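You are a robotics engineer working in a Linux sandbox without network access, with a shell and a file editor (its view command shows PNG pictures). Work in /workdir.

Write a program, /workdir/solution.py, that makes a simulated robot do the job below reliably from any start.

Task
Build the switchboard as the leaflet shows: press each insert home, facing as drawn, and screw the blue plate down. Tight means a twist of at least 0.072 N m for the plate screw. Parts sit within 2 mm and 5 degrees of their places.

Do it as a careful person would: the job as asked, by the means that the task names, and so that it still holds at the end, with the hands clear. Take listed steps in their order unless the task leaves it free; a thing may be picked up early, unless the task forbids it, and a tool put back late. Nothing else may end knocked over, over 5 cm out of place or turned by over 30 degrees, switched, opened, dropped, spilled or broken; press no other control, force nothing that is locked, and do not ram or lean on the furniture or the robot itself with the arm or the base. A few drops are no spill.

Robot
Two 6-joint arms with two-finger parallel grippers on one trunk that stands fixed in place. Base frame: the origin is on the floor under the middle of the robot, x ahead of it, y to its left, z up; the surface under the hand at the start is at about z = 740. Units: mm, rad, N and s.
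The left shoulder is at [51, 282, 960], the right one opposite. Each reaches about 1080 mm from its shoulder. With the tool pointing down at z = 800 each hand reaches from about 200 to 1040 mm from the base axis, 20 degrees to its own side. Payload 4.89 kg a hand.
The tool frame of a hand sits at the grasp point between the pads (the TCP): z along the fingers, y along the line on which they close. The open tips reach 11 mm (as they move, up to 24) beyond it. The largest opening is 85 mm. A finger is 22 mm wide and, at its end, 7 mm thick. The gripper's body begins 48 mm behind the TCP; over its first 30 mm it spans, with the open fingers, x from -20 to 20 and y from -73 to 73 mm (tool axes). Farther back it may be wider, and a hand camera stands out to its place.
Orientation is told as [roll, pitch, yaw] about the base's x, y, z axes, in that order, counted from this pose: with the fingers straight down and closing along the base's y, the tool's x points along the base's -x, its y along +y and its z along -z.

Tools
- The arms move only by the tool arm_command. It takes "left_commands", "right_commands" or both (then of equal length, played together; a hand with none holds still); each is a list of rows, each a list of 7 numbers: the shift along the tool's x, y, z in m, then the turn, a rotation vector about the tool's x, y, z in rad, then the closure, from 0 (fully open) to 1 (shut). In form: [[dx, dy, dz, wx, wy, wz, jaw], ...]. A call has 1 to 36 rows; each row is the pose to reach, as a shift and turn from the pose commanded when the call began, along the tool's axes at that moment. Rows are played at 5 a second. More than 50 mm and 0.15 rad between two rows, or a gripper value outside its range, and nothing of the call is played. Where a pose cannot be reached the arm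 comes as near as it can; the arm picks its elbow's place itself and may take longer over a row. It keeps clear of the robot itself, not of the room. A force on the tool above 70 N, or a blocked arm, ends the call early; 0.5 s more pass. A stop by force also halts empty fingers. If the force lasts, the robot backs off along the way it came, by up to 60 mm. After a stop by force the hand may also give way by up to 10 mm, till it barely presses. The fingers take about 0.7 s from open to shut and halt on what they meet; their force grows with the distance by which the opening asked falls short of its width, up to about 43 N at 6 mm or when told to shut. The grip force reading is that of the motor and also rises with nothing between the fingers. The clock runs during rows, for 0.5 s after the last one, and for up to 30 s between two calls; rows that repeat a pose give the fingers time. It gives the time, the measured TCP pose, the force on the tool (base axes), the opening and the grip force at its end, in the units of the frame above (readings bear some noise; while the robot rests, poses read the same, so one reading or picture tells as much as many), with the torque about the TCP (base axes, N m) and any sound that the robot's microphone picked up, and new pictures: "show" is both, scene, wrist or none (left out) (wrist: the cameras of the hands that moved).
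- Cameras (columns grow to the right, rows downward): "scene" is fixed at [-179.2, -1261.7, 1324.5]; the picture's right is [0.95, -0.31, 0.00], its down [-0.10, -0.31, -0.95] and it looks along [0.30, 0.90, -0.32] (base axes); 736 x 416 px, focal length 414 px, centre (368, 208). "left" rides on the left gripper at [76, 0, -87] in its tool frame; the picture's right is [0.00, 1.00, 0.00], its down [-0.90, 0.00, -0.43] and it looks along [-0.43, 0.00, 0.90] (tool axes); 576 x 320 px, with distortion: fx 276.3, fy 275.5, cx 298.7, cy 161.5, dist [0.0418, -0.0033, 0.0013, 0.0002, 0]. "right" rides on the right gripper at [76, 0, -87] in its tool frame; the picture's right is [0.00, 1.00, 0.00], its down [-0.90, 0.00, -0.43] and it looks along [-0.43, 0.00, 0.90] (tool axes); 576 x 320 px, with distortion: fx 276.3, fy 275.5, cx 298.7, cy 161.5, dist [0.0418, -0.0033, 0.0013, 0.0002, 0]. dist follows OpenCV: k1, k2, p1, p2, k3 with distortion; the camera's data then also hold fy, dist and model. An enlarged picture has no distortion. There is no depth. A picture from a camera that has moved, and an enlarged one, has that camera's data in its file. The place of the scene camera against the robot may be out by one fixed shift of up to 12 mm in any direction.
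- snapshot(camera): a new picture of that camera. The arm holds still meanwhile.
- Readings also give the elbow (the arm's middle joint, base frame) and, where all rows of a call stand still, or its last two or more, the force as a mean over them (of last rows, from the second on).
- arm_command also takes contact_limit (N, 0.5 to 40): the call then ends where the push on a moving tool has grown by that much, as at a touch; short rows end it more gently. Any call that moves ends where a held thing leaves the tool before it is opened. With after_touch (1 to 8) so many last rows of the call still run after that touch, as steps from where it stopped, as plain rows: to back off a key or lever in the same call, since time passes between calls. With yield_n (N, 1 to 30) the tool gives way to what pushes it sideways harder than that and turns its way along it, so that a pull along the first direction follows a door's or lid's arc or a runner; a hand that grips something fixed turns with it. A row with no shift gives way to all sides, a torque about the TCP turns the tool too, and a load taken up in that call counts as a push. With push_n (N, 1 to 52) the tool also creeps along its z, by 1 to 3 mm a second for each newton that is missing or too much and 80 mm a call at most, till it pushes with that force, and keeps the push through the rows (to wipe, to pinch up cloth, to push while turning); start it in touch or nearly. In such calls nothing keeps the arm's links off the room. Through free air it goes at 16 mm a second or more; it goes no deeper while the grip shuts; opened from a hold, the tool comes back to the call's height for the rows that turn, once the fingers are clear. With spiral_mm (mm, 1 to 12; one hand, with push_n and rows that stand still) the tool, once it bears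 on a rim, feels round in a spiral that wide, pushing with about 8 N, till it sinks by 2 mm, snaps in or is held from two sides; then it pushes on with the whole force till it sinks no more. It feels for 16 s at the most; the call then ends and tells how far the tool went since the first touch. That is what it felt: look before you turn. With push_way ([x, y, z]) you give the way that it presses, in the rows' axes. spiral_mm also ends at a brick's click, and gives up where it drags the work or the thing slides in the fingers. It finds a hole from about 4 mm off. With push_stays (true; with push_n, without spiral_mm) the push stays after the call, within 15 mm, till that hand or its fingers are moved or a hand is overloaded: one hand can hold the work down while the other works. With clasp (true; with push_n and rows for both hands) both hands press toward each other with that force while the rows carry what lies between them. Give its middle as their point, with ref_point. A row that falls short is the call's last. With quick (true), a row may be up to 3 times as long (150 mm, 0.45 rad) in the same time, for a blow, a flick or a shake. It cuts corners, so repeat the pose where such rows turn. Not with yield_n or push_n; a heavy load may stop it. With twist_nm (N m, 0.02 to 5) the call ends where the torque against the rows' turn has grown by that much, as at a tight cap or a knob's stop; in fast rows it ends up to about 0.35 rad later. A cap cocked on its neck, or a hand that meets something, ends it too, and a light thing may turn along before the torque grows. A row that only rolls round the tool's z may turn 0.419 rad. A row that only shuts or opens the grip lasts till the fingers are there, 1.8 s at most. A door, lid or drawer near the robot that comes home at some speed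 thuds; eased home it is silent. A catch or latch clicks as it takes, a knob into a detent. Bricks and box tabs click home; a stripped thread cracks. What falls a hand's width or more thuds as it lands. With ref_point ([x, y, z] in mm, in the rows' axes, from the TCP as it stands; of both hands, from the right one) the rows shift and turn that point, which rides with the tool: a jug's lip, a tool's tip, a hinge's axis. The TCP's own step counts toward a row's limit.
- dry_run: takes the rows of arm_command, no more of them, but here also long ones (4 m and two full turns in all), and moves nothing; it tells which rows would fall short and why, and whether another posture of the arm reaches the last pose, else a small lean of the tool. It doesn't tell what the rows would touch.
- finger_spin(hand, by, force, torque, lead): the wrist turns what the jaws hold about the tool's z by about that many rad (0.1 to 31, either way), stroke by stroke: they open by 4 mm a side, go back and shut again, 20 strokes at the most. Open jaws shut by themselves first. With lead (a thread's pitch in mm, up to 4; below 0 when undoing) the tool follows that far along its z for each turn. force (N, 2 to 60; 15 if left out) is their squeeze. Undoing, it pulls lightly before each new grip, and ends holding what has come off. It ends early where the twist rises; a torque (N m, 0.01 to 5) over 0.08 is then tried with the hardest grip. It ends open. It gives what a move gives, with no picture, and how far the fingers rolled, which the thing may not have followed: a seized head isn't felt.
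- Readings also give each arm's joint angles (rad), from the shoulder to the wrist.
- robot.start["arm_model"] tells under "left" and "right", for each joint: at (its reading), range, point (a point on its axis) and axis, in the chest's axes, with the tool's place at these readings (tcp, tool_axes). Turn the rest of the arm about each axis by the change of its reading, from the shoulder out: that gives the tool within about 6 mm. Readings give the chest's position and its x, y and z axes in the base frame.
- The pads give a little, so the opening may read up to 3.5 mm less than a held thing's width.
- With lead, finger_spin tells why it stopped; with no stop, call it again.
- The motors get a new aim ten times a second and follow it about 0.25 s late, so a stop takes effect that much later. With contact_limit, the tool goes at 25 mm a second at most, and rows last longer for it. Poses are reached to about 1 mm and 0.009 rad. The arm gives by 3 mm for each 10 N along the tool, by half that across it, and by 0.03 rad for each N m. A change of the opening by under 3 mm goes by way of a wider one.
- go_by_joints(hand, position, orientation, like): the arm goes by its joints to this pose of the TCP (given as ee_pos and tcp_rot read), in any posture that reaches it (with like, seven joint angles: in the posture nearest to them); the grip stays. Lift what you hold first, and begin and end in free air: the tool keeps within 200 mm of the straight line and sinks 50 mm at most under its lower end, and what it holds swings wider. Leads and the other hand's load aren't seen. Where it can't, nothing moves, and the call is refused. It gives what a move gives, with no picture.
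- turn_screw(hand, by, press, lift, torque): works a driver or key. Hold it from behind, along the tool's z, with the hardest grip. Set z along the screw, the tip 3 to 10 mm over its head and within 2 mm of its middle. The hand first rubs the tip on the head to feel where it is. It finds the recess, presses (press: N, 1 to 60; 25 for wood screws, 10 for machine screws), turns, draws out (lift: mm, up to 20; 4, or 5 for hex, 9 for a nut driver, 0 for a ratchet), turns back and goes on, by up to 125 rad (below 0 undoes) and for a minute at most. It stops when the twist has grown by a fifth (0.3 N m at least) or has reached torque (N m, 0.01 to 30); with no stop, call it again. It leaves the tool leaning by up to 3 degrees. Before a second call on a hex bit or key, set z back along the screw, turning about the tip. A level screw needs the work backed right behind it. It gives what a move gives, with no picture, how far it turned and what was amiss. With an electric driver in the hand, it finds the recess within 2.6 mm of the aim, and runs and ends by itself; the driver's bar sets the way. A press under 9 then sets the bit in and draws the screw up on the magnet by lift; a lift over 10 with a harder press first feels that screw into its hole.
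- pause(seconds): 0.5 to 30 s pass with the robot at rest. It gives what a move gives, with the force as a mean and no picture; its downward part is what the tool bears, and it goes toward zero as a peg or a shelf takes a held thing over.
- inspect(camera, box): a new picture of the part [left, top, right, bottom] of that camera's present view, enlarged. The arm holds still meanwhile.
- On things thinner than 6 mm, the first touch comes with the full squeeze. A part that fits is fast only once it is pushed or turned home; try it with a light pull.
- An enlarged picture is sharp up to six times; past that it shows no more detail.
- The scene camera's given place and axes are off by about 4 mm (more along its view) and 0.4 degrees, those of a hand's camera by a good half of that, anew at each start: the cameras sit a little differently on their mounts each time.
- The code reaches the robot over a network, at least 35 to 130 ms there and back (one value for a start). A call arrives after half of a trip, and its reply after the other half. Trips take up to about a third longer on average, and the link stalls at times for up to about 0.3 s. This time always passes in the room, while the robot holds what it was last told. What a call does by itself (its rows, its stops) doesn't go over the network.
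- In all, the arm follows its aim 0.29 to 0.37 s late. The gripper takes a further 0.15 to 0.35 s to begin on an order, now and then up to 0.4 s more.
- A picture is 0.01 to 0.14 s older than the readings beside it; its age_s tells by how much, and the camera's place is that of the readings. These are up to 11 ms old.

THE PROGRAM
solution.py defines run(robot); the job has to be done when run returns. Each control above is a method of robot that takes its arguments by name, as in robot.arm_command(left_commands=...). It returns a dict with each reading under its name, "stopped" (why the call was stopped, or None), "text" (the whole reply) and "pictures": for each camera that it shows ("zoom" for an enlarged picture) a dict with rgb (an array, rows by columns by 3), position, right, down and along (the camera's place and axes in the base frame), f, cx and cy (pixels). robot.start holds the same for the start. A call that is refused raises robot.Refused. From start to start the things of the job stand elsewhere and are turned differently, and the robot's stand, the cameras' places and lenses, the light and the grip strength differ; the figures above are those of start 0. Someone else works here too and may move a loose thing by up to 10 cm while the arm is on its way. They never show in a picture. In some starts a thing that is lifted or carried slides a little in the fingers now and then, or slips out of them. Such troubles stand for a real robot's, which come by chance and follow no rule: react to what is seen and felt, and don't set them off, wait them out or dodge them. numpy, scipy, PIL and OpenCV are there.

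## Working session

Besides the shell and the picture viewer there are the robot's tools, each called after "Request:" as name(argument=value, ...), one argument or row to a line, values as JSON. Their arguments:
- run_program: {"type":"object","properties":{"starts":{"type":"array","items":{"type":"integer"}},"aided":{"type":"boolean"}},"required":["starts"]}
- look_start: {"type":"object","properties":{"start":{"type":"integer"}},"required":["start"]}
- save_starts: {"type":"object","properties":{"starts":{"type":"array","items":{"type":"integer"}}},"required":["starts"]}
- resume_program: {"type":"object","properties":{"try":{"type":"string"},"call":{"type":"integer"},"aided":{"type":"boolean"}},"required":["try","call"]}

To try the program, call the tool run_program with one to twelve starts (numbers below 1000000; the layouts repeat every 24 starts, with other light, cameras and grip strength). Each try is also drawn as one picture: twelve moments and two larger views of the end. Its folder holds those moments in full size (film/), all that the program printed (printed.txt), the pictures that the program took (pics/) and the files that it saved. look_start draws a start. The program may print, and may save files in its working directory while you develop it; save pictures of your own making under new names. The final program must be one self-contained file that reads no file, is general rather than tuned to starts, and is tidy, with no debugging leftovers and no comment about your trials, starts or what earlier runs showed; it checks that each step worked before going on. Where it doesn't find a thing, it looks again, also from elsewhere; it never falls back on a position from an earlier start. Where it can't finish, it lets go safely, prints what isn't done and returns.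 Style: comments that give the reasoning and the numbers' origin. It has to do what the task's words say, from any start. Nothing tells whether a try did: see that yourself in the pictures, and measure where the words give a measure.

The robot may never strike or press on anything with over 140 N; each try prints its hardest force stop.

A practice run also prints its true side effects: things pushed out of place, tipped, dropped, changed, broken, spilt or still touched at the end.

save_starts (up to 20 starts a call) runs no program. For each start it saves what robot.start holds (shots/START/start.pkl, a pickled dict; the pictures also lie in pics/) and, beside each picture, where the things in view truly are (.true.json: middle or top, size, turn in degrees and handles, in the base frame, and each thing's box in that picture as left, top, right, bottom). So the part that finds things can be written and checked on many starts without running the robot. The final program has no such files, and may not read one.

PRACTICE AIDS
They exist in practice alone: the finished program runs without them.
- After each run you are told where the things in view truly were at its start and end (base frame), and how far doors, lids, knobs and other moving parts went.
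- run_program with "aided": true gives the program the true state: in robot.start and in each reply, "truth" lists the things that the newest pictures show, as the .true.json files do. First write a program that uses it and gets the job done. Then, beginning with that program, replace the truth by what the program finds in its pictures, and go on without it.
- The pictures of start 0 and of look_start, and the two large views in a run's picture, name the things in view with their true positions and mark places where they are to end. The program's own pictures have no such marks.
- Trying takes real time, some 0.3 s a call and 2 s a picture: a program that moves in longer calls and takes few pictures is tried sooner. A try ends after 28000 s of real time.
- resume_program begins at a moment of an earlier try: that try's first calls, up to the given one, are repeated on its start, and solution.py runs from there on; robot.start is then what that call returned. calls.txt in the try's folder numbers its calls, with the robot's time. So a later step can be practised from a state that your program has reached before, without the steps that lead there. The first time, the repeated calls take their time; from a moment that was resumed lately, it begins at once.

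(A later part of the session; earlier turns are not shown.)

```bash
cd /workdir && cat src/35_search.py src/37_bench.py
```

```text
# ----------------------------------------------------------------------------------- search

def bench_colour(rgb):
    """The bare bench's colour at each pixel: the smoothed mean of the bright, plain pixels."""
    small = cv2.resize(rgb, None, fx=0.25, fy=0.25, interpolation=cv2.INTER_AREA)
    light = small.min(2)
    field = np.median(small[light >= 0.7 * np.percentile(light, 90)], 0)
    for spread in 0.3, 0.2:
        ratio = np.log((small + 1) / (field + 1))
        plain = (abs(ratio.mean(2)) < spread) & (np.ptp(ratio, axis=2) < 0.08)
        weight = plain.astype(np.float32)
        field = ((cv2.GaussianBlur(small * weight[..., None], (0, 0), 12) + 0.01 * field)
                 / (cv2.GaussianBlur(weight, (0, 0), 12)[..., None] + 0.01))
    return cv2.resize(field.astype(np.float32), rgb.shape[1::-1]) + 1


def tones(colours):
    """Colours in units where 1 is a plain difference: 35 % in brightness, or 15 % in hue."""
    logs = np.log(np.asarray(colours, np.float32) + 0.15)
    light = logs.mean(-1, keepdims=True)
    return (logs - light) / 0.15 + light / 0.6


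def mismatch(seen, meant):
    """From 0 for like tones up to 1, so that no odd pixel outweighs the others.  Blur and glare
    pale a strong colour, so it may be off by 0.4 of its own distance from the bench's."""
    off, strength = seen - meant, meant - PLAIN
    square = np.einsum("...k,...k", off, off)
    return square / (square + 1 + 0.16 * np.einsum("...k,...k", strength, strength))


PLAIN = tones(BENCH)
FAR = 1e4                                       # the depth where nothing known is in the way


class Evidence:
    """What a view shows beyond the things whose places are known; if asked, only the specks."""

    def __init__(self, view, scene, specks=False):
        self.view, self.eye = view, view.camera[:3, 3]
        pixels = np.mgrid[0.5:view.height:2, 0.5:view.width:2].transpose(1, 2, 0)[..., ::-1]
        rays = view.rays(pixels.reshape(-1, 2))
        depth, colour, hand = (
            cv2.resize(layer.reshape(*pixels.shape[:2], -1).astype(np.float32),
                       (view.width, view.height), interpolation=cv2.INTER_NEAREST)
            for layer in (*render(scene, self.eye, rays), render(view.blinds, self.eye, rays)[0]))
        # The hand is drawn only roughly, so it is taken to hide 6 px more all round.
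        self.depth = np.minimum(depth, cv2.erode(np.minimum(hand, FAR), np.ones((13, 13))))
        tone = tones(view.rgb / bench_colour(view.rgb))
        colour = cv2.GaussianBlur(colour, (0, 0), 1.0)
        # What is known may lie in a soft shadow, and be 2 px off.
        shaded = tones(0.8 * colour)
        self.odd = np.min([mismatch(tone, tones(colour))]
                          + [mismatch(tone, np.roll(shaded, step, (0, 1)))
                             for step in ((0, 0), (2, 0), (-2, 0), (0, 2), (0, -2))], 0)
        self.news = (tone - tones(colour)) * np.where(depth < FAR, self.odd ** 2, 1)[..., None]
        if specks:                              # a screw is up to 25 px long; lines and rims go on
            wide, lines = cv2.dilate(self.odd, disc(2)), 0
            for angle in np.arange(16) * math.pi / 16:
                x, y = np.rint(17 * heading(angle)).astype(int).tolist()
                line = cv2.line(np.zeros((35, 35), np.uint8), (17 - x, 17 - y), (17 + x, 17 + y), 1)
                lines = np.maximum(lines, cv2.morphologyEx(wide, cv2.MORPH_OPEN, line))
            share = np.clip(1 - lines / (wide + 0.01), 0, 1)
            self.odd, self.news = self.odd * share, self.news * share[..., None]
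        self.layers = np.dstack([tone, self.odd])

    def read(self, layer, points, within=5.0):
        """A layer's values at points of the room, and which points nothing known hides."""
        pixels = self.view.pixels(points).astype(np.float32)
        depth = cv2.remap(self.depth, pixels, None, cv2.INTER_NEAREST)
        distance = np.sqrt(np.einsum("...k,...k", points - self.eye, points - self.eye))
        return (cv2.remap(layer, pixels, None, cv2.INTER_LINEAR),
                (depth > distance - within) & self.view.inside(pixels))


def grid_of(low, high, step, level):
    y, x = np.mgrid[low[1]:high[1] + step / 2:step, low[0]:high[0] + step / 2:step]
    return np.dstack([x, y, np.full(x.shape, level)])


def scan(evidence, shape, way, low, high, count, allowed=lambda spots: True):
    """Tries a shape, resting that way, at every place and heading between low and high.

    The views are laid over each other at the height of its top, and compared with the shape
    drawn likewise.  Gives the best poses, each with its correlation.
    """
    box = corners(shape, way)
    step, level = min(shape.size.max() / 24, 4.0), box[:, 2].max()
    if is_round(shape):                         # it has no flat top that would show
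        step, level = max(step, 1.2), box[:, 2].mean()
    pad = math.ceil((np.linalg.norm(box[:, :2], axis=1).max() + 7) / step)
    margin = np.full(2, pad * step)
    spots = grid_of(-margin, margin, step, level)
    drawn = 0
    for angle in np.arange(6) * math.pi / 3:
        eye = np.append(180 * heading(angle), level + 360)
        rays = (spots - eye).reshape(-1, 3)
        colour = render([(shape, way)], eye, rays / np.linalg.norm(rays, axis=1)[:, None])[1]
        drawn += tones(cv2.GaussianBlur(colour.reshape(spots.shape), (0, 0), 0.8)) / 6
    window = np.float32((abs(spots[..., :2]) < box[:, :2].max(0) + 6).all(2))
    if shape is DRIVER:                         # other things may stand close beside its shaft
        window = cv2.dilate(np.float32(np.linalg.norm(drawn - PLAIN, axis=2) > 0.8), disc(1))

    spots = grid_of(low - margin, high + margin, step, level)
    picture, seen = np.zeros(spots.shape, np.float32), np.zeros(spots.shape[:2], np.float32)
    for item in evidence:
        news, free = item.read(item.news, spots)
        weight = free * (400 / np.linalg.norm(spots - item.eye, axis=2)) ** 4    # near is sharp
        picture += weight[..., None] * news
        seen += weight
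    picture /= seen[..., None] + 0.05
    layers = [*cv2.split(picture), (picture ** 2).sum(2)]

    facings = shape.facings if abs(way[2, 2]) > 0.9 else 1
    yaws = np.arange(0, 2 * math.pi / facings, min(math.pi / 18, 12 / shape.size.max()))
    scores = []
    for yaw in yaws[:1] if shape is SCREW and is_plumb(way) else yaws:
        spin = cv2.getRotationMatrix2D((pad, pad), -math.degrees(yaw), 1)
        mask, model = (cv2.warpAffine(layer, spin, window.shape, borderMode=cv2.BORDER_REPLICATE)
                       for layer in (window, drawn))
        mask /= mask.sum()
        model -= np.tensordot(mask, model, 2)
        *means, square = (cv2.matchTemplate(layer, mask, cv2.TM_CCORR) for layer in layers)
        shared = cv2.matchTemplate(picture, model * mask[..., None], cv2.TM_CCORR)
        scores.append(2 * shared / (square - sum(mean ** 2 for mean in means)
                                    + (mask[..., None] * model ** 2).sum()))
    best, found = np.max(scores, 0) * allowed(spots[pad:-pad, pad:-pad]), []
    while len(found) < count and best.max() > 0.25:
        i, j = np.unravel_index(best.argmax(), best.shape)
        yaw = yaws[np.argmax([score[i, j] for score in scores])]
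        found.append((shift(*spots[i + pad, j + pad, :2]) @ turn(z=yaw) @ way, best[i, j]))
        cv2.circle(best, (int(j), int(i)), round(0.45 * shape.size.max() / step), 0, -1)
    return found


@functools.lru_cache(None)
def samples(shape):
    """Patches of a shape's surface: places, normals, tones when level and upright, and areas."""
    step = math.sqrt(shape.size @ np.roll(shape.size, 1)) / 18          # about 650 patches
    centre, rows = shape.size * UP / 2, []
    for axis, side in itertools.product(range(3), (-1, 1)):
        normal, u, v = np.roll(np.diag(shape.size), -axis, 0)
        normal = side * normal / shape.size[axis]
        counts = np.array([max(2, round(norm(edge) / step)) for edge in (u, v)])
        shares = (np.array(list(np.ndindex(*counts))) + 0.5) / counts - 0.5
        eye = centre + 1e5 * normal
        rays = (centre + shares @ [u, v] - eye) / 1e5
        depths, colours = shape.cast(eye, rays, normal)
        rows += [[*(eye + ray * depth), *normal, *tones(colour), *tones(colour * SIDE_LIGHT),
                  norm(u) * norm(v) / counts.prod()]
                 for ray, depth, colour in zip(rays, depths, colours) if depth < np.inf]
    rows = np.array(rows, np.float32)
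    # Small marks tell the shapes apart, so a rare colour counts for more.
    _, colour, count = np.unique(rows[:, 6:9], axis=0, return_inverse=True, return_counts=True)
    rows[:, 12] *= np.minimum(np.sqrt(count.max() / count), 4)[colour.ravel()]
    return np.split(rows, [3, 6, 9, 12], 1)


def gains(evidence, shape, poses):
    """For many poses: how much of what is odd in the views the shape's patches would explain."""
    points, normals, level, upright, area = samples(shape)
    poses = poses.astype(np.float32)
    spots = points @ poses[:, :3, :3].transpose(0, 2, 1) + poses[:, None, :3, 3]
    meant = upright + np.clip(poses[:, 2, :3] @ normals.T, 0, 1)[..., None] * (level - upright)
    total = 0
    for item in evidence:
        layers, free = item.read(item.layers, spots, 3.0)
        sight = np.einsum("nk,nkj->nj", item.eye - poses[:, :3, 3], poses[:, :3, :3])
        facing = np.maximum(sight @ normals.T, 0) / np.linalg.norm(sight, axis=1)[:, None]
        total += ((layers[..., 3] - mismatch(layers[..., :3], meant)) * facing * free) @ area[:, 0]
    return total


def breed(evidence, shape, spots, chance):
    """Finds a thing that may lie anyhow on others, near one of the spots.

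    Of many random poses the best ones, no two alike, are kept and varied ever less.
    """
    size, centre = shape.size.max(), shift(z=shape.size[2] / 2)
    ways = np.array(resting(shape)) @ centre
    poses = ways[chance.integers(len(ways), size=3000)]
    spin = Rotation.from_rotvec(np.outer(chance.uniform(-math.pi, math.pi, len(poses)), UP))
    poses[:, :3, :3] = spin.as_matrix() @ poses[:, :3, :3]
    poses[:, :3, 3] += spots[chance.integers(len(spots), size=len(poses))]
    for vary, count in zip(np.geomspace(1, 0.08, 12), np.geomspace(50, 5, 12)):
        noise = vary * chance.normal(size=(len(poses), 6))
        noise[::30] = 0
        poses[:, :3, 3] += noise[:, :3] * size / 8
        noise[:, 3:] *= min(0.3, 15 / size)
        poses[:, :3, :3] = Rotation.from_rotvec(noise[:, 3:]).as_matrix() @ poses[:, :3, :3]
        rest, best = poses[np.argsort(-gains(evidence, shape, poses @ inverse(centre)))], []
        while len(rest) and len(best) < count:
            best.append(rest[0])
            rest = rest[(np.linalg.norm((rest - rest[0])[:, :3, 3], axis=1) > size / 3)
                        | (np.einsum("nij,ij->n", rest[:, :3, :3], rest[0, :3, :3]) < 2.6)]
        poses = np.repeat(best, 30, 0)
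    return list(best @ inverse(centre))


def is_flat(shape):
    return shape.size[0] == BASE.size[0]


def is_round(shape):
    return not len(shape.blocks)


def resting(shape):
    """The ways that a shape can rest on a level face, over the origin; first the usual one."""
    if is_flat(shape):
        return [np.eye(4)]
    if shape is DRIVER:                         # on its handle, the tip toward x and a little down
        return [shift(z=12.0) @ turn(y=0.06 - math.pi / 2) @ shift(z=-shape.size[2] / 2)]
    if shape is SCREW:
        return [np.eye(4), shift(z=3.7) @ turn(y=math.pi / 2 - SAG) @ shift(z=-shape.size[2] / 2),
                shift(z=shape.size[2]) @ turn(y=math.pi)]
    size = np.minimum(shape.size, [99, 99, CAP])
    turns = [np.eye(4), turn(y=math.pi / 2), turn(x=math.pi / 2), turn(y=math.pi)]
    return [shift(z=abs(way[2, :3]) @ size / 2) @ way @ shift(z=-size[2] / 2) for way in turns]


def askew(shape, pose, angle):
    """The pose turned about the upright through the thing's middle."""
    return nudged(pose, np.array([0, 0, 0, 0, 0, angle]), np.eye(3), middle(shape, pose))


def twins(shape, pose):
    """The pose, and those in which the shape fills the same room but shows other marks."""
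    if shape is DRIVER:
        return [pose]
    if shape is SCREW:                          # end for end
        return [pose, askew(shape, pose, math.pi) if not is_plumb(pose)
                else pose @ resting(shape)[2]]
    count = (4 if shape.size[0] == shape.size[1] else 2) // shape.facings
    poses = [pose @ turn(z=2 * math.pi * k / count) for k in range(count)]
    if pose[2, 2] < 0.7:
        poses += [pose @ shift(z=min(shape.size[2], CAP)) @ turn(y=math.pi) for pose in poses]
    return poses


def tilt_of(pose):
    return math.acos(np.clip(pose[2, 2], -1, 1))


def is_plumb(pose):
    return abs(pose[2, 2]) > 0.995


def is_level(shape, pose):
    """Whether a pose is one of those in which a thing rests on the bench itself."""
    return any(abs(way[2, 3] + TABLE - pose[2, 3]) < 5 and abs(way[2, 2] - pose[2, 2]) < 1e-6
               for way in resting(shape))


def leeway(shape, pose, loose=False):
    """How far a thing may be off its pose.  One view tells the distance of a small thing only
    to 2 mm, so its height and tilt are kept unless it is to be fitted loose."""
    spin = 0.0 if shape is SCREW and is_plumb(pose) else 1.0
    if loose:
        return 30, 30, 6, 0.2, 0.2, spin
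    return 30, 30, 0.7 if is_flat(shape) else 0.05, 0, 0, spin


def ripple(views, pose):
    """How plainly a screw's thread shows in the best view: by how many grey levels its shank
    ripples more at the thread's pitch than at others."""
    z, best = np.arange(1.5, SHANK - 1.5, 0.1), 0.0
    waves = np.exp(2j * math.pi * np.outer(z, [1, 0.75, 1.25]) / PITCH)
    for view in views:
        eye = carry(inverse(pose), view.camera[:3, 3])
        lines = [[[*2.3 * heading(math.atan2(eye[1], eye[0]) + aside), height] for height in z]
                 for aside in (-0.5, -0.25, 0, 0.25, 0.5)]
        grey = view.colours(view.pixels(carry(pose, lines))).mean(2) * np.hanning(len(z))
        own, *others = 4 * abs(grey @ waves).mean(0) / len(z)
        best = max(best, own - max(others))
    return best


def recognise(views, shape, pose, others, reach):
    """Fits a shape near a pose, in all the ways that it may face.  Gives pose and grade."""
    reach = max(reach, 8) if shape is DRIVER else reach         # a long thing's ends are off more
    views = [view for view in views if view.inside(view.pixels(middle(shape, pose)))]
    loose = len(views) > 1 and (shape is DRIVER or not is_level(shape, pose))
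    freedom = leeway(shape, pose, loose)
    swing = freedom[5] * min(0.2, 2 * reach / shape.size.max())
    judge = mildly if shape in (SCREW, BRIDGE) else strictly    # no other part has their outline
    fits = [fit(views, shape, sweep(views, shape, twin, reach, swing, others), freedom,
                (4, 2.5, 1.2, 0.6)[not loose:], others, judge=judge) for twin in twins(shape, pose)]
    if shape is SCREW and not is_plumb(pose):   # its edges fit end for end, too
        return max(fits, key=lambda result: result[1] + 0.1 * ripple(views, result[0]))
    return max(fits, key=lambda result: result[1])


# ---------------------------------------------------------------------------- the bench's map

def disc(radius):
    return cv2.getStructuringElement(cv2.MORPH_ELLIPSE, (2 * round(radius) + 1,) * 2)


class Bench:
    """A map of the bench: where it is bare, and how high what else stands there may be."""

    CELL, LOW, HIGH = 2.0, np.array([100.0, -1000.0]), np.array([1500.0, 1000.0])
    SMALL, TALL = 28.0, 275.0                   # heights taken for small things, and for a leaflet

    def __init__(self):
        self.grid = grid_of(self.LOW, self.HIGH, self.CELL, TABLE)
        self.bare = np.zeros(self.grid.shape[:2], np.uint8)
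        self.open = self.bare == 0              # where there is mostly bare bench near by
        self.aside = self.bare == 0             # where there is no large thing, or only its rim
        self.clutter = np.full(self.bare.shape, TABLE, np.float32)

    def cells(self, points):
        return np.rint((points[..., :2] - self.LOW) / self.CELL).astype(np.int32)

    def under(self, layer, points):
        cells = self.cells(points).clip(0, np.array(layer.shape[::-1]) - 1)
        return layer[cells[..., 1], cells[..., 0]]

    def grown(self, layer, by):
        """The layer spread by that many mm; below 0 it shrinks."""
        return (cv2.dilate if by > 0 else cv2.erode)(layer, disc(abs(by) / self.CELL))

    def heights(self, scene):
        """The height of the known things in each cell."""
        pieces = [carry(pose, list(itertools.product(*box.T)))
                  for shape, pose in scene for box in shape.boxes()]
        layer = np.full(self.bare.shape, TABLE, np.float32)
        for piece in sorted(pieces, key=lambda piece: piece[:, 2].max()):
            cv2.fillConvexPoly(layer, cv2.convexHull(self.cells(piece)), piece[:, 2].max())
        return layer

    def learn(self, evidence, scene):
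        """Takes as bare what most views show so; the known things are kept apart."""
        plain, seen = np.zeros((2, *self.bare.shape))
        for item in evidence:
            odd, free = item.read(cv2.dilate(item.odd, disc(1)), self.grid)
            plain += free & (odd < 0.4)
            seen += free
        known = self.grown((self.heights(scene) > TABLE).astype(np.uint8), 12)
        taken, mixed = (plain <= seen / 2) * (1 - known), (plain < seen) * (1 - known)
        # White paper looks like the bench, but its print shifts from view to view.  So what is
        # odd in any view is joined over gaps of 50 mm; if 110 mm across, it is a large thing.
        joined = self.grown(self.grown(taken | mixed, 25), -25) * (1 - known)
        large = self.grown(self.grown(joined, -55), 80) * joined
        self.bare = 1 - (taken | large)
        self.aside = self.grown(large, -40) == 0
        self.open = self.aside & (cv2.blur(np.float32(taken), (20, 20)) < 0.3)
        # A mat or the floor is odd in all views.  Other large things at the back are taken for
        # leaflets, which have a blank rim 25 mm wide and lean back at 70 degrees.
        flat = self.grown(self.grown((plain == 0) * (seen > 0) * (1 - known), -40), 70)
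        upright = self.grown(self.grown(joined * (1 - flat), -50), 75) * joined * (1 - flat)
        upright = self.grown(self.grown(upright, 60), -35)
        columns = np.nonzero(known)[1]
        upright[:, :round(columns.mean())] = 0
        upright[:, columns.max() + round(150 / self.CELL):] = 1         # there may be a wall
        upright *= np.cumsum(known[:, ::-1], 1)[:, ::-1] == 0           # none before a part
        rise = 2.75 * self.CELL * np.cumsum(np.maximum.accumulate(upright, 1), 1)
        self.clutter = TABLE + np.clip(rise, self.SMALL * (1 - self.bare), self.TALL)

    def may_hold(self, shape):
        """Where to look for a shape.  Print and clutter have many specks that pass for screws;
        a larger thing that was missed at first is itself on the map, as clutter."""
        return self.open if shape is SCREW else self.aside | (shape in (PLATE, DRIVER))

    def free_spots(self, scene, room):
        """Places with at least that much bare bench all round, 40 mm apart, and their room."""
        free = self.bare * (np.maximum(self.heights(scene), self.clutter) <= TABLE)
        space = cv2.distanceTransform(free, cv2.DIST_L2, 5)[::20, ::20] * self.CELL
        return self.grid[::20, ::20][space > room], space[space > room]
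```

```bash
cd /workdir && cat src/50_job.py
```

```text
# ------------------------------------------------------------------------------------ the job

SEATED = RIM + SHEET - SHANK                    # the height of a screw's tip when it is down
STARTED = 4.8                                   # it stands this much higher as its thread takes
RECESS = 3.2                                    # the screwdriver's tip sinks so far into a head
DOWN_LEVEL = HEAD - RECESS                      # its height over the plate in a head that is down
SWEEP = 0.88                                    # to each side: a quarter turn, and the tip's play
PRESS = 6.0                                     # keeps the tip in the recess
TWIST = 0.14                                    # N m: the 0.072 asked, and room for the noise
OVERHEAD = 130.0                                # the screwdriver is turned up and down this high


class Job(Planner):
    """The steps of the leaflet."""

    TRIES = 12                                  # for each part; a relay uses one up, too

    def __init__(self, robot):
        super().__init__(robot)
        self.tight = 0                          # the count of screws that are
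        self.home = None                        # where the screwdriver was first taken
        self.stand = None                       # the base's pose before the first stroke

    # ---- taking and leaving

    def pick(self, plan):
        """Takes a thing.  It may have been moved, so it is looked at all the way down."""
        arm, thing, grasp = plan.arm, plan.thing, plan.grasp
        shape, others, thing.pose = thing.shape, self.scene(thing), plan.pose
        arm.asked = opening = grasp.width + PLAY + 40 * abs(plan.skew)

        def goal(back=0.0):
            return askew(shape, thing.pose, plan.skew) @ grasp.tool @ shift(z=-back)

        self.travel(arm, goal(75))
        pose, grade = recognise([arm.look(corners(shape, thing.pose), 15)], shape, thing.pose,
                                others, 8)
        if grade > self.LIKELY:
            thing.pose = pose
        elif self.measure(thing) < self.LIKELY:
            thing.known = False
            raise Trouble("it is not where it was seen")
        if plan.seat is None:                   # how it faces does not matter yet
            thing.pose = min(twins(shape, thing.pose), key=lambda twin: gap(twin, plan.pose)[1])
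        distance, angle = gap(thing.pose, plan.pose)
        if distance > 10 or angle > 0.3:
            raise Trouble("it lies otherwise than it seemed from afar")
        arm.asked = opening
        self.travel(arm, goal(45))

        thing.known = False                     # from here on, a failure leaves its place in doubt
        if shape is DRIVER and self.home is None:
            self.home = guises(shape, thing.pose)[0]
        arm.creep(goal(1))
        arm.servo(goal(), 0.6, 0.02)
        if not self.follow(arm, thing, others):
            raise Trouble("it is not between the fingers")
        arm.servo(goal(), 1.0, 0.04)
        arm.grip(0)
        if not grasp.width - 4.5 < arm.opening < grasp.width + 3:
            closed = arm.opening
            arm.grip(max(closed, grasp.width) + PLAY)
            raise Trouble(f"the fingers closed to {closed:.0f} mm, not {grasp.width:.0f}")
        # Closing has lined it up with the pads; the picture tells the rest.
        off = inverse(goal()) @ arm.pose
        thing.pose = arm.pose @ shift(-off[0, 3], 0, -off[2, 3]) @ inverse(grasp.tool)
        self.follow(arm, thing, others, (0.5, 0.5, 0.05, 0, 0, 0.02 * (shape is not SCREW)))
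        arm.load, arm.width = thing, grasp.width
        arm.hold(thing.pose)
        if not self.comes_up(arm):
            arm.release(PLAY)
            raise Trouble("it does not come up")

    def follow(self, arm, thing, others, freedom=None):
        """Fits a thing at the fingers anew.  Tells whether it shows, or else should be hidden."""
        view = arm.look(corners(thing.shape, thing.pose))
        if Edges(view, thing.shape, thing.pose, others).trust.sum() < 8:
            return True
        pose, grade = fit([view], thing.shape, thing.pose,
                          freedom or leeway(thing.shape, thing.pose), others=others)
        if grade > self.FAINT:
            thing.pose = pose
        return grade > self.FAINT

    def comes_up(self, arm):
        """A light pull: 4 N is more than any loose part weighs, and less than the board."""
        arm.play(arm.path(arm.pose, shift(z=12) @ arm.pose, 4.0), contact_limit=4.0)
        return not arm.stopped

    def check_hold(self, arm):
        """A carried thing may have slid down between the pads, or swung about their axis."""
        shape, pose = arm.load.shape, arm.load.pose
        view = arm.look(corners(shape, pose), 10)
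        across = np.cross(arm.pose[:3, 1], UP)
        axes = np.array([across, np.cross(UP, across), UP]).T

        def fitted(*freedom):
            return max((fit([view], shape, shift(z=-drop) @ pose, freedom, (3, 1.5, 0.6),
                            self.scene(), axes) for drop in (0, 4)), key=lambda result: result[1])

        if shape is PLATE:
            seen, grade = fitted(1, 1, 3, 0.02, 0.05, 0.02)
        else:
            # One view tells a small thing's tilt only to 0.1 rad and its slide to 1.5 mm, so a
            # tilt has to fit clearly better, and a lesser slide is not believed.
            seen, grade = fitted(0.05, 0.05, 3, 0, 0, 0)
            swung, better = fitted(0.05, 0.3, 3, 0, 0.1, 0)
            if better > grade + 0.15 and gap(swung, pose)[1] > 0.1:
                seen, grade = swung, better
            elif gap(seen, pose)[0] < 1.5:
                return
        if grade > self.LIKELY and seen[2, 3] < pose[2, 3] + 3:        # nothing slides upward
            arm.hold(seen)
            if gap(seen, pose)[1] > 0.2:
                raise Trouble("it has swung in the fingers")

    def bear(self, arm, force, **options):
        """Goes down till the push is borne and the hand sinks no more."""
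        for _ in range(5):
            height = arm.pose[2, 3]
            arm.push(force, 10, **options)
            if height - arm.pose[2, 3] < (1.0 if arm.force[2] > force / 2 else 0.4):
                return
        raise Trouble("nothing bears it")

    def set_down(self, arm, pose):
        thing = arm.load
        if thing.shape is DRIVER:               # it is turned down over its place, not the board
            arm.rise(max(TABLE + OVERHEAD - corners(DRIVER, thing.pose)[:, 2].min(), 0))
            above = shift(z=OVERHEAD) @ pose @ inverse(arm.held)
            self.travel(arm, shift(*(above - arm.pose)[:2, 3]) @ arm.pose)
            self.travel(arm, above)
        self.travel(arm, shift(z=55) @ pose @ inverse(arm.held))
        (self.check_driver if thing.shape is DRIVER else self.check_hold)(arm)
        low = shift(z=12) @ pose @ inverse(arm.held)
        arm.creep(low)
        arm.servo(low, 2, 0.05)
        self.bear(arm, 3)
        arm.release(PLAY)
        arm.move(arm.pose @ shift(z=-30), stride=6.0)
        thing.pose, thing.known = shift(*(thing.pose - pose)[:2, 3]) @ pose, True

    def recover(self):
        """Leaves what is held on a free place, or at its home, and gets the hand clear."""
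        arm = self.busy
        for _ in range(3):
            try:
                if arm.load:
                    grasp = Grasp(inverse(arm.held), arm.width)
                    cost, spot = self.resting_place(arm, arm.load.shape, grasp,
                                                    self.spots_for(arm.load, arm),
                                                    self.hazards(arm.load))
                    if arm.load.shape is DRIVER:
                        home = self.homing(arm, grasp)
                        spot = home.seat if home.cost < cost + self.RELAY else spot
                    if spot is None:
                        break
                    self.set_down(arm, spot)
                arm.rise(40)
                return
            except Trouble as trouble:
                print(f"While getting clear: {trouble}")
        if arm.load:                            # no free place could be had: where it is, then
            arm.push(3, 36)
            arm.release(PLAY)
        arm.rise(40)

    # ---- putting in place

    def over(self, arm, seat, height):
        """The tool's pose that has the load that high over its seat."""
        return shift(z=height) @ self.base @ seat @ inverse(arm.held)

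    def height_over(self, arm, seat):
        return arm.pose[2, 3] - self.over(arm, seat, 0)[2, 3]

    def sight_board(self, arm):
        """Takes the board's pose from where the hand is.  Gives the view, or None if the board
        was not close to where it had been."""
        view = arm.look()
        if self.track_board([view]):
            return view
        if not self.track_board([view], 25):
            self.find_board(arm)
        return None

    def bring(self, arm, seat, height):
        """Carries the load over its seat, and looks at both from there.  Gives the view."""
        for _ in range(3):
            self.travel(arm, self.over(arm, seat, height))
            self.check_hold(arm)
            view = self.sight_board(arm)
            if view:
                return view
        raise Trouble("the board does not show under the hand")

    def snaps(self, arm, seat):
        """Presses the load home.  Its catch takes about 10 N and is heard; failing that, a light
        pull tells.  Giving way sideways lets the bay's walls centre it; where it stands on top
        of them, 10 mm up, it feels round for the bay."""
        for attempt, force in enumerate((12, 12, 20)):
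            if attempt and self.height_over(arm, seat) > 6:
                arm.push(12, 6, spiral_mm=3)
            else:
                arm.push(force, 12, yield_n=2)
            if "snap" in arm.text:
                return True
        arm.ease()
        return not self.comes_up(arm)

    def press_in(self, arm, seat):
        for _ in range(3):
            # From 50 mm it clears all that is in the base; from 14 mm its foot is 3 mm over the
            # bay's walls.
            first = self.bring(arm, seat, 50)
            arm.move(self.over(arm, seat, 45))
            arm.creep(self.over(arm, seat, 18))
            self.track_board([first, arm.look()], 2)
            arm.move(self.over(arm, seat, 14), stride=3.0)
            arm.servo(self.over(arm, seat, 14), 0.5, 0.008)
            if self.snaps(arm, seat):
                arm.release(6)
                return
            arm.rise(30)
        raise Trouble("it does not snap in")

    def lay_plate(self, arm, seat):
        """Its windows have 0.9 mm of play round the inserts, which stand up to 22 mm over it."""
        for _ in range(4):
            first = self.bring(arm, seat, 45)
            arm.move(self.over(arm, seat, 35))
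            arm.creep(self.over(arm, seat, 25))
            self.track_board([first, arm.look()], 2)
            arm.servo(self.over(arm, seat, 24), 0.4, 0.004, 8)
            arm.play(arm.path(arm.pose, self.over(arm, seat, 13), 4.0), contact_limit=3.0)
            if not arm.stopped:
                arm.servo(self.over(arm, seat, 13), 0.4, 0.004, 8)
            self.bear(arm, 6, yield_n=1)
            if self.height_over(arm, seat) > 6:
                arm.push(6, 6, spiral_mm=3)
            if self.height_over(arm, seat) < 3:
                arm.release(3.5)                # the inserts leave the fingers no more room
                return
            arm.rise(30)
        raise Trouble("it does not go down over the inserts")

    def start_screw(self, arm, seat):
        """Its tip goes 11.7 mm into the hole before the thread takes."""
        for _ in range(3):
            self.bring(arm, seat, SHANK + 30)
            arm.move(self.over(arm, seat, SHANK + 24))
            arm.creep(self.over(arm, seat, SHANK + 3))
            arm.servo(self.over(arm, seat, SHANK + 2), 0.3, 0.05, 10)
            self.bear(arm, 3, yield_n=1)
            for _ in range(2):                  # on the plate's rim, then on the base's
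                if self.height_over(arm, seat) > STARTED + 4:
                    arm.push(4, 6, spiral_mm=3)
            if abs(self.height_over(arm, seat) - STARTED) <= 4:
                arm.release(4)
                return
            arm.rise(30)
        raise Trouble("it does not find its hole")

    def use(self, shape, endings, work):
        """Takes a thing of that shape and does the work with it; after a failure, anew."""
        self.mishaps = []
        for _ in range(self.TRIES):
            for thing in self.loose:
                if thing.shape is shape and not thing.known:
                    self.seek(thing)
            try:
                plan = self.plan(shape, endings())
                self.pick(plan)
                if plan.seat is not None:
                    work(plan.arm, plan.seat)
                    return plan
                self.set_down(plan.arm, plan.spot)
            except Trouble as trouble:
                print(f"The {shape.name}: {trouble}; trying again.")
                self.mishaps.append(self.busy.pose)
                self.recover()
        raise Trouble(f"the work with the {shape.name} failed again and again")

    def install(self, shape, seats):
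        """Gets a thing of that shape into one of the seats.  Gives the seat."""
        plan = self.use(shape, lambda: self.endings(shape, seats),
                        {PLATE: self.lay_plate, SCREW: self.start_screw}.get(shape, self.press_in))
        self.loose.remove(plan.thing)
        self.fitted.append((shape, shift(z=STARTED * (shape is SCREW)) @ plan.seat))
        plan.arm.rise(30)
        return plan.seat

    # ---- the screwdriver

    def upright(self, arm, spot, height, swing=0.0):
        """The screwdriver's pose with its tip that high over a spot of the plate.  The hand is on
        the arm's side of it, swung round it by that angle."""
        point = carry(self.base, [*spot, RIM + SHEET + height])
        return shift(*point) @ turn(z=arm.bearing(point) + math.pi + swing)

    def poised(self, arm, *where):
        return self.upright(arm, *where) @ inverse(arm.held)

    def tip_height(self, arm):
        return arm.load.pose[2, 3] - self.base[2, 3] - RIM - SHEET

    def check_driver(self, arm):
        """It may have slid down between the pads, or swung about their axis."""
        pose, view = arm.load.pose, arm.look(corners(DRIVER, arm.load.pose))
        starts = [nudged(pose, np.array([0, 0, -drop, 0, swing, 0]), pose[:3, :3],
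                         middle(DRIVER, pose)) for drop in (0, 5) for swing in (0, -0.07, 0.07)]
        seen, grade = max((fit([view], DRIVER, start, (1, 0.3, 3, 0.02, 0.05, 0), (3, 1.5, 0.6),
                               self.scene(), pose[:3, :3], strictly) for start in starts),
                          key=lambda result: result[1])
        if grade > self.FAINT:
            arm.hold(seen)
        return grade > self.FAINT

    def sight_tip(self, arm):
        """Fits the tip, and the corner of the board under it, in one enlarged picture.  Tells
        whether the tip was within 3 mm of its place; a slide would look just like a swing."""
        pose = arm.load.pose
        view = arm.look(pose[None, :3, 3], 28)
        seen, grade = fit([view], DRIVER, pose, (0.1, 0.1, 0.01, 0.02, 0.05, 0), (2.5, 1.2, 0.5),
                          self.scene(), pose[:3, :3], lambda marks, outline: marks)
        if grade < self.LIKELY:
            return False
        arm.hold(seen)
        view.blinds.append((DRIVER, seen))
        base, grade = fit([view], self.board_shape(), self.base, (1, 1, 0.01, 0, 0, 0.002))
        if grade > self.LIKELY:
            self.base = base
        return gap(seen, pose)[0] < 3

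    def lower_tip(self, arm, by):
        """A picture tells only the line on which the tip lies.  Takes it to be that much lower on
        this line: the screwdriver has slid along its axis and swung about its middle."""
        pose = arm.load.pose
        line, axis = (pose - arm.pose @ arm.mount @ arm.fix)[:3, 3], pose[:3, 2]
        way = -by * line / line[2]
        change = np.append(way @ axis * axis, np.cross(way, axis) / (DRIVER.size[2] / 2))
        arm.hold(nudged(pose, change, np.eye(3), middle(DRIVER, pose)))

    def find_tip(self, arm, hole):
        """Touches the plate beside a screw, which tells how far the tip stands out."""
        spot = hole[0] - math.copysign(15, hole[0]), hole[1]
        for _ in range(3):
            self.travel(arm, self.poised(arm, spot, 45))
            if not self.check_driver(arm):
                raise Trouble("it does not show in the fingers as it was taken")
            if self.sight_board(arm):
                break
        arm.move(self.poised(arm, spot, 40))
        arm.creep(self.poised(arm, spot, 12))
        arm.play(arm.path(arm.pose, self.poised(arm, spot, -8), 1.5), contact_limit=2.0)
        if not arm.stopped:
            raise Trouble("its tip does not meet the plate")
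        self.lower_tip(arm, self.tip_height(arm))
        self.sight_tip(arm)
        # 7 mm on, the pads climb the handle's cone; 0.15 rad on, the tip leaves the picture.
        slide, swing = gap(arm.held, inverse(final_grasps(DRIVER)[0].tool))
        if swing > 0.15 or slide > math.hypot(7, COLLAR * swing):
            raise Trouble("it has shifted too far in the fingers")

    def wind_back(self, arm, hole, height):
        """Lifts the tip to that height, and only then swings to where a stroke starts.  Under the
        push the hand has given 0.45 mm for each newton."""
        height += 0.45 * max(arm.force[2], 0)
        lift, pose = height - self.tip_height(arm), arm.load.pose
        start = wrap(yaw_of(pose) - arm.bearing(pose[:3, 3]) - math.pi)
        swings = np.linspace(start, SWEEP, math.ceil(abs(SWEEP - start) / arm.SWING) + 1)
        arm.play([shift(z=share * lift) @ arm.pose for share in (0.5, 1, 1, 1)]
                 + [self.poised(arm, hole, height, swing) for swing in (*swings, SWEEP)])

    def stroke(self, arm, hole):
        """Turns a screw on by a quarter turn, swinging the hand round the screwdriver.  Tells
        whether the screw bore the twist."""
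        arm.servo(self.poised(arm, hole, self.tip_height(arm), SWEEP), 0.6, 0.05, 3)
        arm.push(PRESS, 6)
        if self.tip_height(arm) < -1:
            return False
        # Each push swings the screwdriver in the pads a little, so the hand draws it back.  That
        # may drag the board along, so the hand also leans toward where the board first stood.
        pose = arm.load.pose
        back = np.clip(0.5 + 40 * (norm(lean_of(inverse(arm.held))) - SLANT), -1.5, 2.0)
        homeward = np.clip(0.08 * (self.stand - self.base)[:2, 3], -1.2, 1.2)
        tip = shift(*pose[:3, 3]) @ turn(z=yaw_of(pose))
        arm.press(PRESS, [shift(*homeward * share) @ tip @ turn(z=-2 * SWEEP * share)
                          @ shift(x=back * share) @ inverse(tip) @ arm.pose
                          for share in np.arange(1, 14) / 13], twist_nm=TWIST)
        return "torque" in arm.stopped

    def tighten(self, arm, index):
        """Runs a screw down, till it has borne the twist in two strokes running.

        The height of the tip tells that it is in the recess.  Where it is far off what the
        strokes so far should give, the tip is found anew.
        """
        hole, since, stops = self.fitted[index][1][:2, 3], 0, 0
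        for _ in range(60):                     # it takes 25 strokes
            if not since:
                self.find_tip(arm, hole)
                level = STARTED + DOWN_LEVEL
            if arm.opening < arm.width - 2:     # its axis has passed the edge of the pads
                raise Trouble("it is working out of the fingers")
            self.wind_back(arm, hole, level + RECESS + 3.5)
            if not self.sight_tip(arm):
                since = 0
                continue
            stopped = self.stroke(arm, hole)
            height = self.tip_height(arm)
            level = max(level - PITCH / 4, DOWN_LEVEL) if since else height
            if abs(height - level) > 1.2 or not 0.3 < level < STARTED + DOWN_LEVEL + 1:
                since = stops = 0
                continue
            self.lower_tip(arm, (height - level) / 2)
            self.fitted[index] = SCREW, shift(*hole, SEATED + max(level - DOWN_LEVEL, 0))
            stops = (stops + 1) * stopped
            since = (since + 1) % 10 or stopped
            if stops > 1:
                arm.move(shift(z=15) @ arm.pose, stride=4.0)
                if level > DOWN_LEVEL + 2:
                    raise Trouble(f"a screw binds {level - DOWN_LEVEL:.1f} mm over the plate")
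                return
        raise Trouble("a screw does not come tight")

    def drivers(self):
        """The arms that can swing the screwdriver round the next screw, as endings."""
        grasp, hazards = final_grasps(DRIVER)[0], self.hazards()
        plans = [Plan(max(self.strain(arm, self.upright(arm, HOLES[self.tight], height, swing)
                                      @ grasp.tool, grasp, hazards)
                          for height in (0, 15) for swing in (-SWEEP, 0, SWEEP)),
                      arm, grasp, np.eye(4)) for arm in self.arms]
        return sorted((plan for plan in plans if plan.cost < math.inf), key=lambda plan: plan.cost)

    def drive(self, arm, _):
        """The strokes work the screwdriver along the pads, so each screw gets a fresh grip."""
        arm.rise(OVERHEAD)
        self.tighten(arm, self.tight - len(HOLES))
        self.tight += 1
        self.recover()

    def homing(self, arm, grasp):
        """The cheapest way to lay the screwdriver where it was first taken, as an ending.  At
        the edge of reach it may lie 20 mm and 0.4 rad off."""
        hazards, plans = self.hazards(), []
        for way in np.zeros(2), *(20 * heading(k * math.pi / 4) for k in range(8)):
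            for angle in np.arange(-4, 5) / 10:
                pose = shift(*way) @ askew(DRIVER, self.home, angle)
                off_bare = 1 - self.bench.under(self.bench.bare, carry(pose, DRIVER.points)).mean()
                cost = (self.strain(arm, pose @ grasp.tool, grasp, hazards) + 0.1 * norm(way)
                        + self.SKEW * abs(angle) + 20 * off_bare)
                plans.append(Plan(cost, arm, grasp, pose))
        return min(plans, key=lambda plan: plan.cost)

    def put_back(self):
        """Fetches the screwdriver home if it had to be left elsewhere."""
        thing = next(thing for thing in self.loose if thing.shape is DRIVER)
        if (not thing.known or norm(middle(DRIVER, thing.pose) - middle(DRIVER, self.home)) > 30
                or thing.pose[:3, 2] @ self.home[:3, 2] < math.cos(0.45)):
            self.use(DRIVER, lambda: sorted(
                (self.homing(arm, grasp) for arm in self.arms for grasp in other_grasps(DRIVER)),
                key=lambda plan: plan.cost), self.set_down)

    # ---- the whole

    def faults(self):
        """Looks at the board from three sides.  Gives the parts that do not show in their seats."""
        centre = carry(self.base, [0, 0, RIM])
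        views = self.views_of(self.nearest(centre), centre,
                              [(angle, 0.35, 250) for angle in (-1.5, 0, 1.5)],
                              corners(BASE, self.base))
        self.track_board(views)
        parts, faults = self.board(), []
        for index, (shape, pose) in enumerate(parts[1:]):
            seen, grade = fit(views, shape, pose, (1, 1, 3, 0, 0, 0.03), (4, 2, 1),
                              parts[:index + 1] + parts[index + 2:])
            if shape is not SCREW and (grade < self.FAINT or gap(seen, pose)[0] > 2.5):
                faults.append(index)
        return faults

    def build(self):
        self.survey()
        for shape, seat in INSERTS:
            self.install(shape, [seat])
        for index in self.faults():
            print(f"The {self.fitted[index][0].name} does not show as home.")
        self.install(PLATE, [shift(z=RIM)])
        # The plate has more play than the screws, so all four are started before any is tightened.
        free = [shift(x, y, SEATED) for x, y in HOLES]
        while free:
            used = self.install(SCREW, free)
            free = [seat for seat in free if gap(seat, used)[0] > 1]
        self.fitted[-len(HOLES):] = [(SCREW, shift(*hole, SEATED + STARTED)) for hole in HOLES]
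        self.stand = self.base
        while self.tight < len(HOLES):
            self.use(DRIVER, self.drivers, self.drive)
        self.put_back()
        for index in self.faults():
            print(f"Not done: the {self.fitted[index][0].name} does not show as home.")


def run(robot):
    job = Job(robot)
    try:
        job.build()
    except Exception as trouble:                # whatever it was, the hands still have to let go
        left = ", ".join(shape.name for shape in PARTS[len(job.fitted):]) or "nothing"
        print(f"Stopped: {trouble}.  Not put in: {left}.  Screws tight: {job.tight} of 4.")
    try:
        job.recover()
        for arm in job.arms:
            job.park(arm)
    except Trouble as trouble:
        print(f"The hands are not parked: {trouble}.")
```

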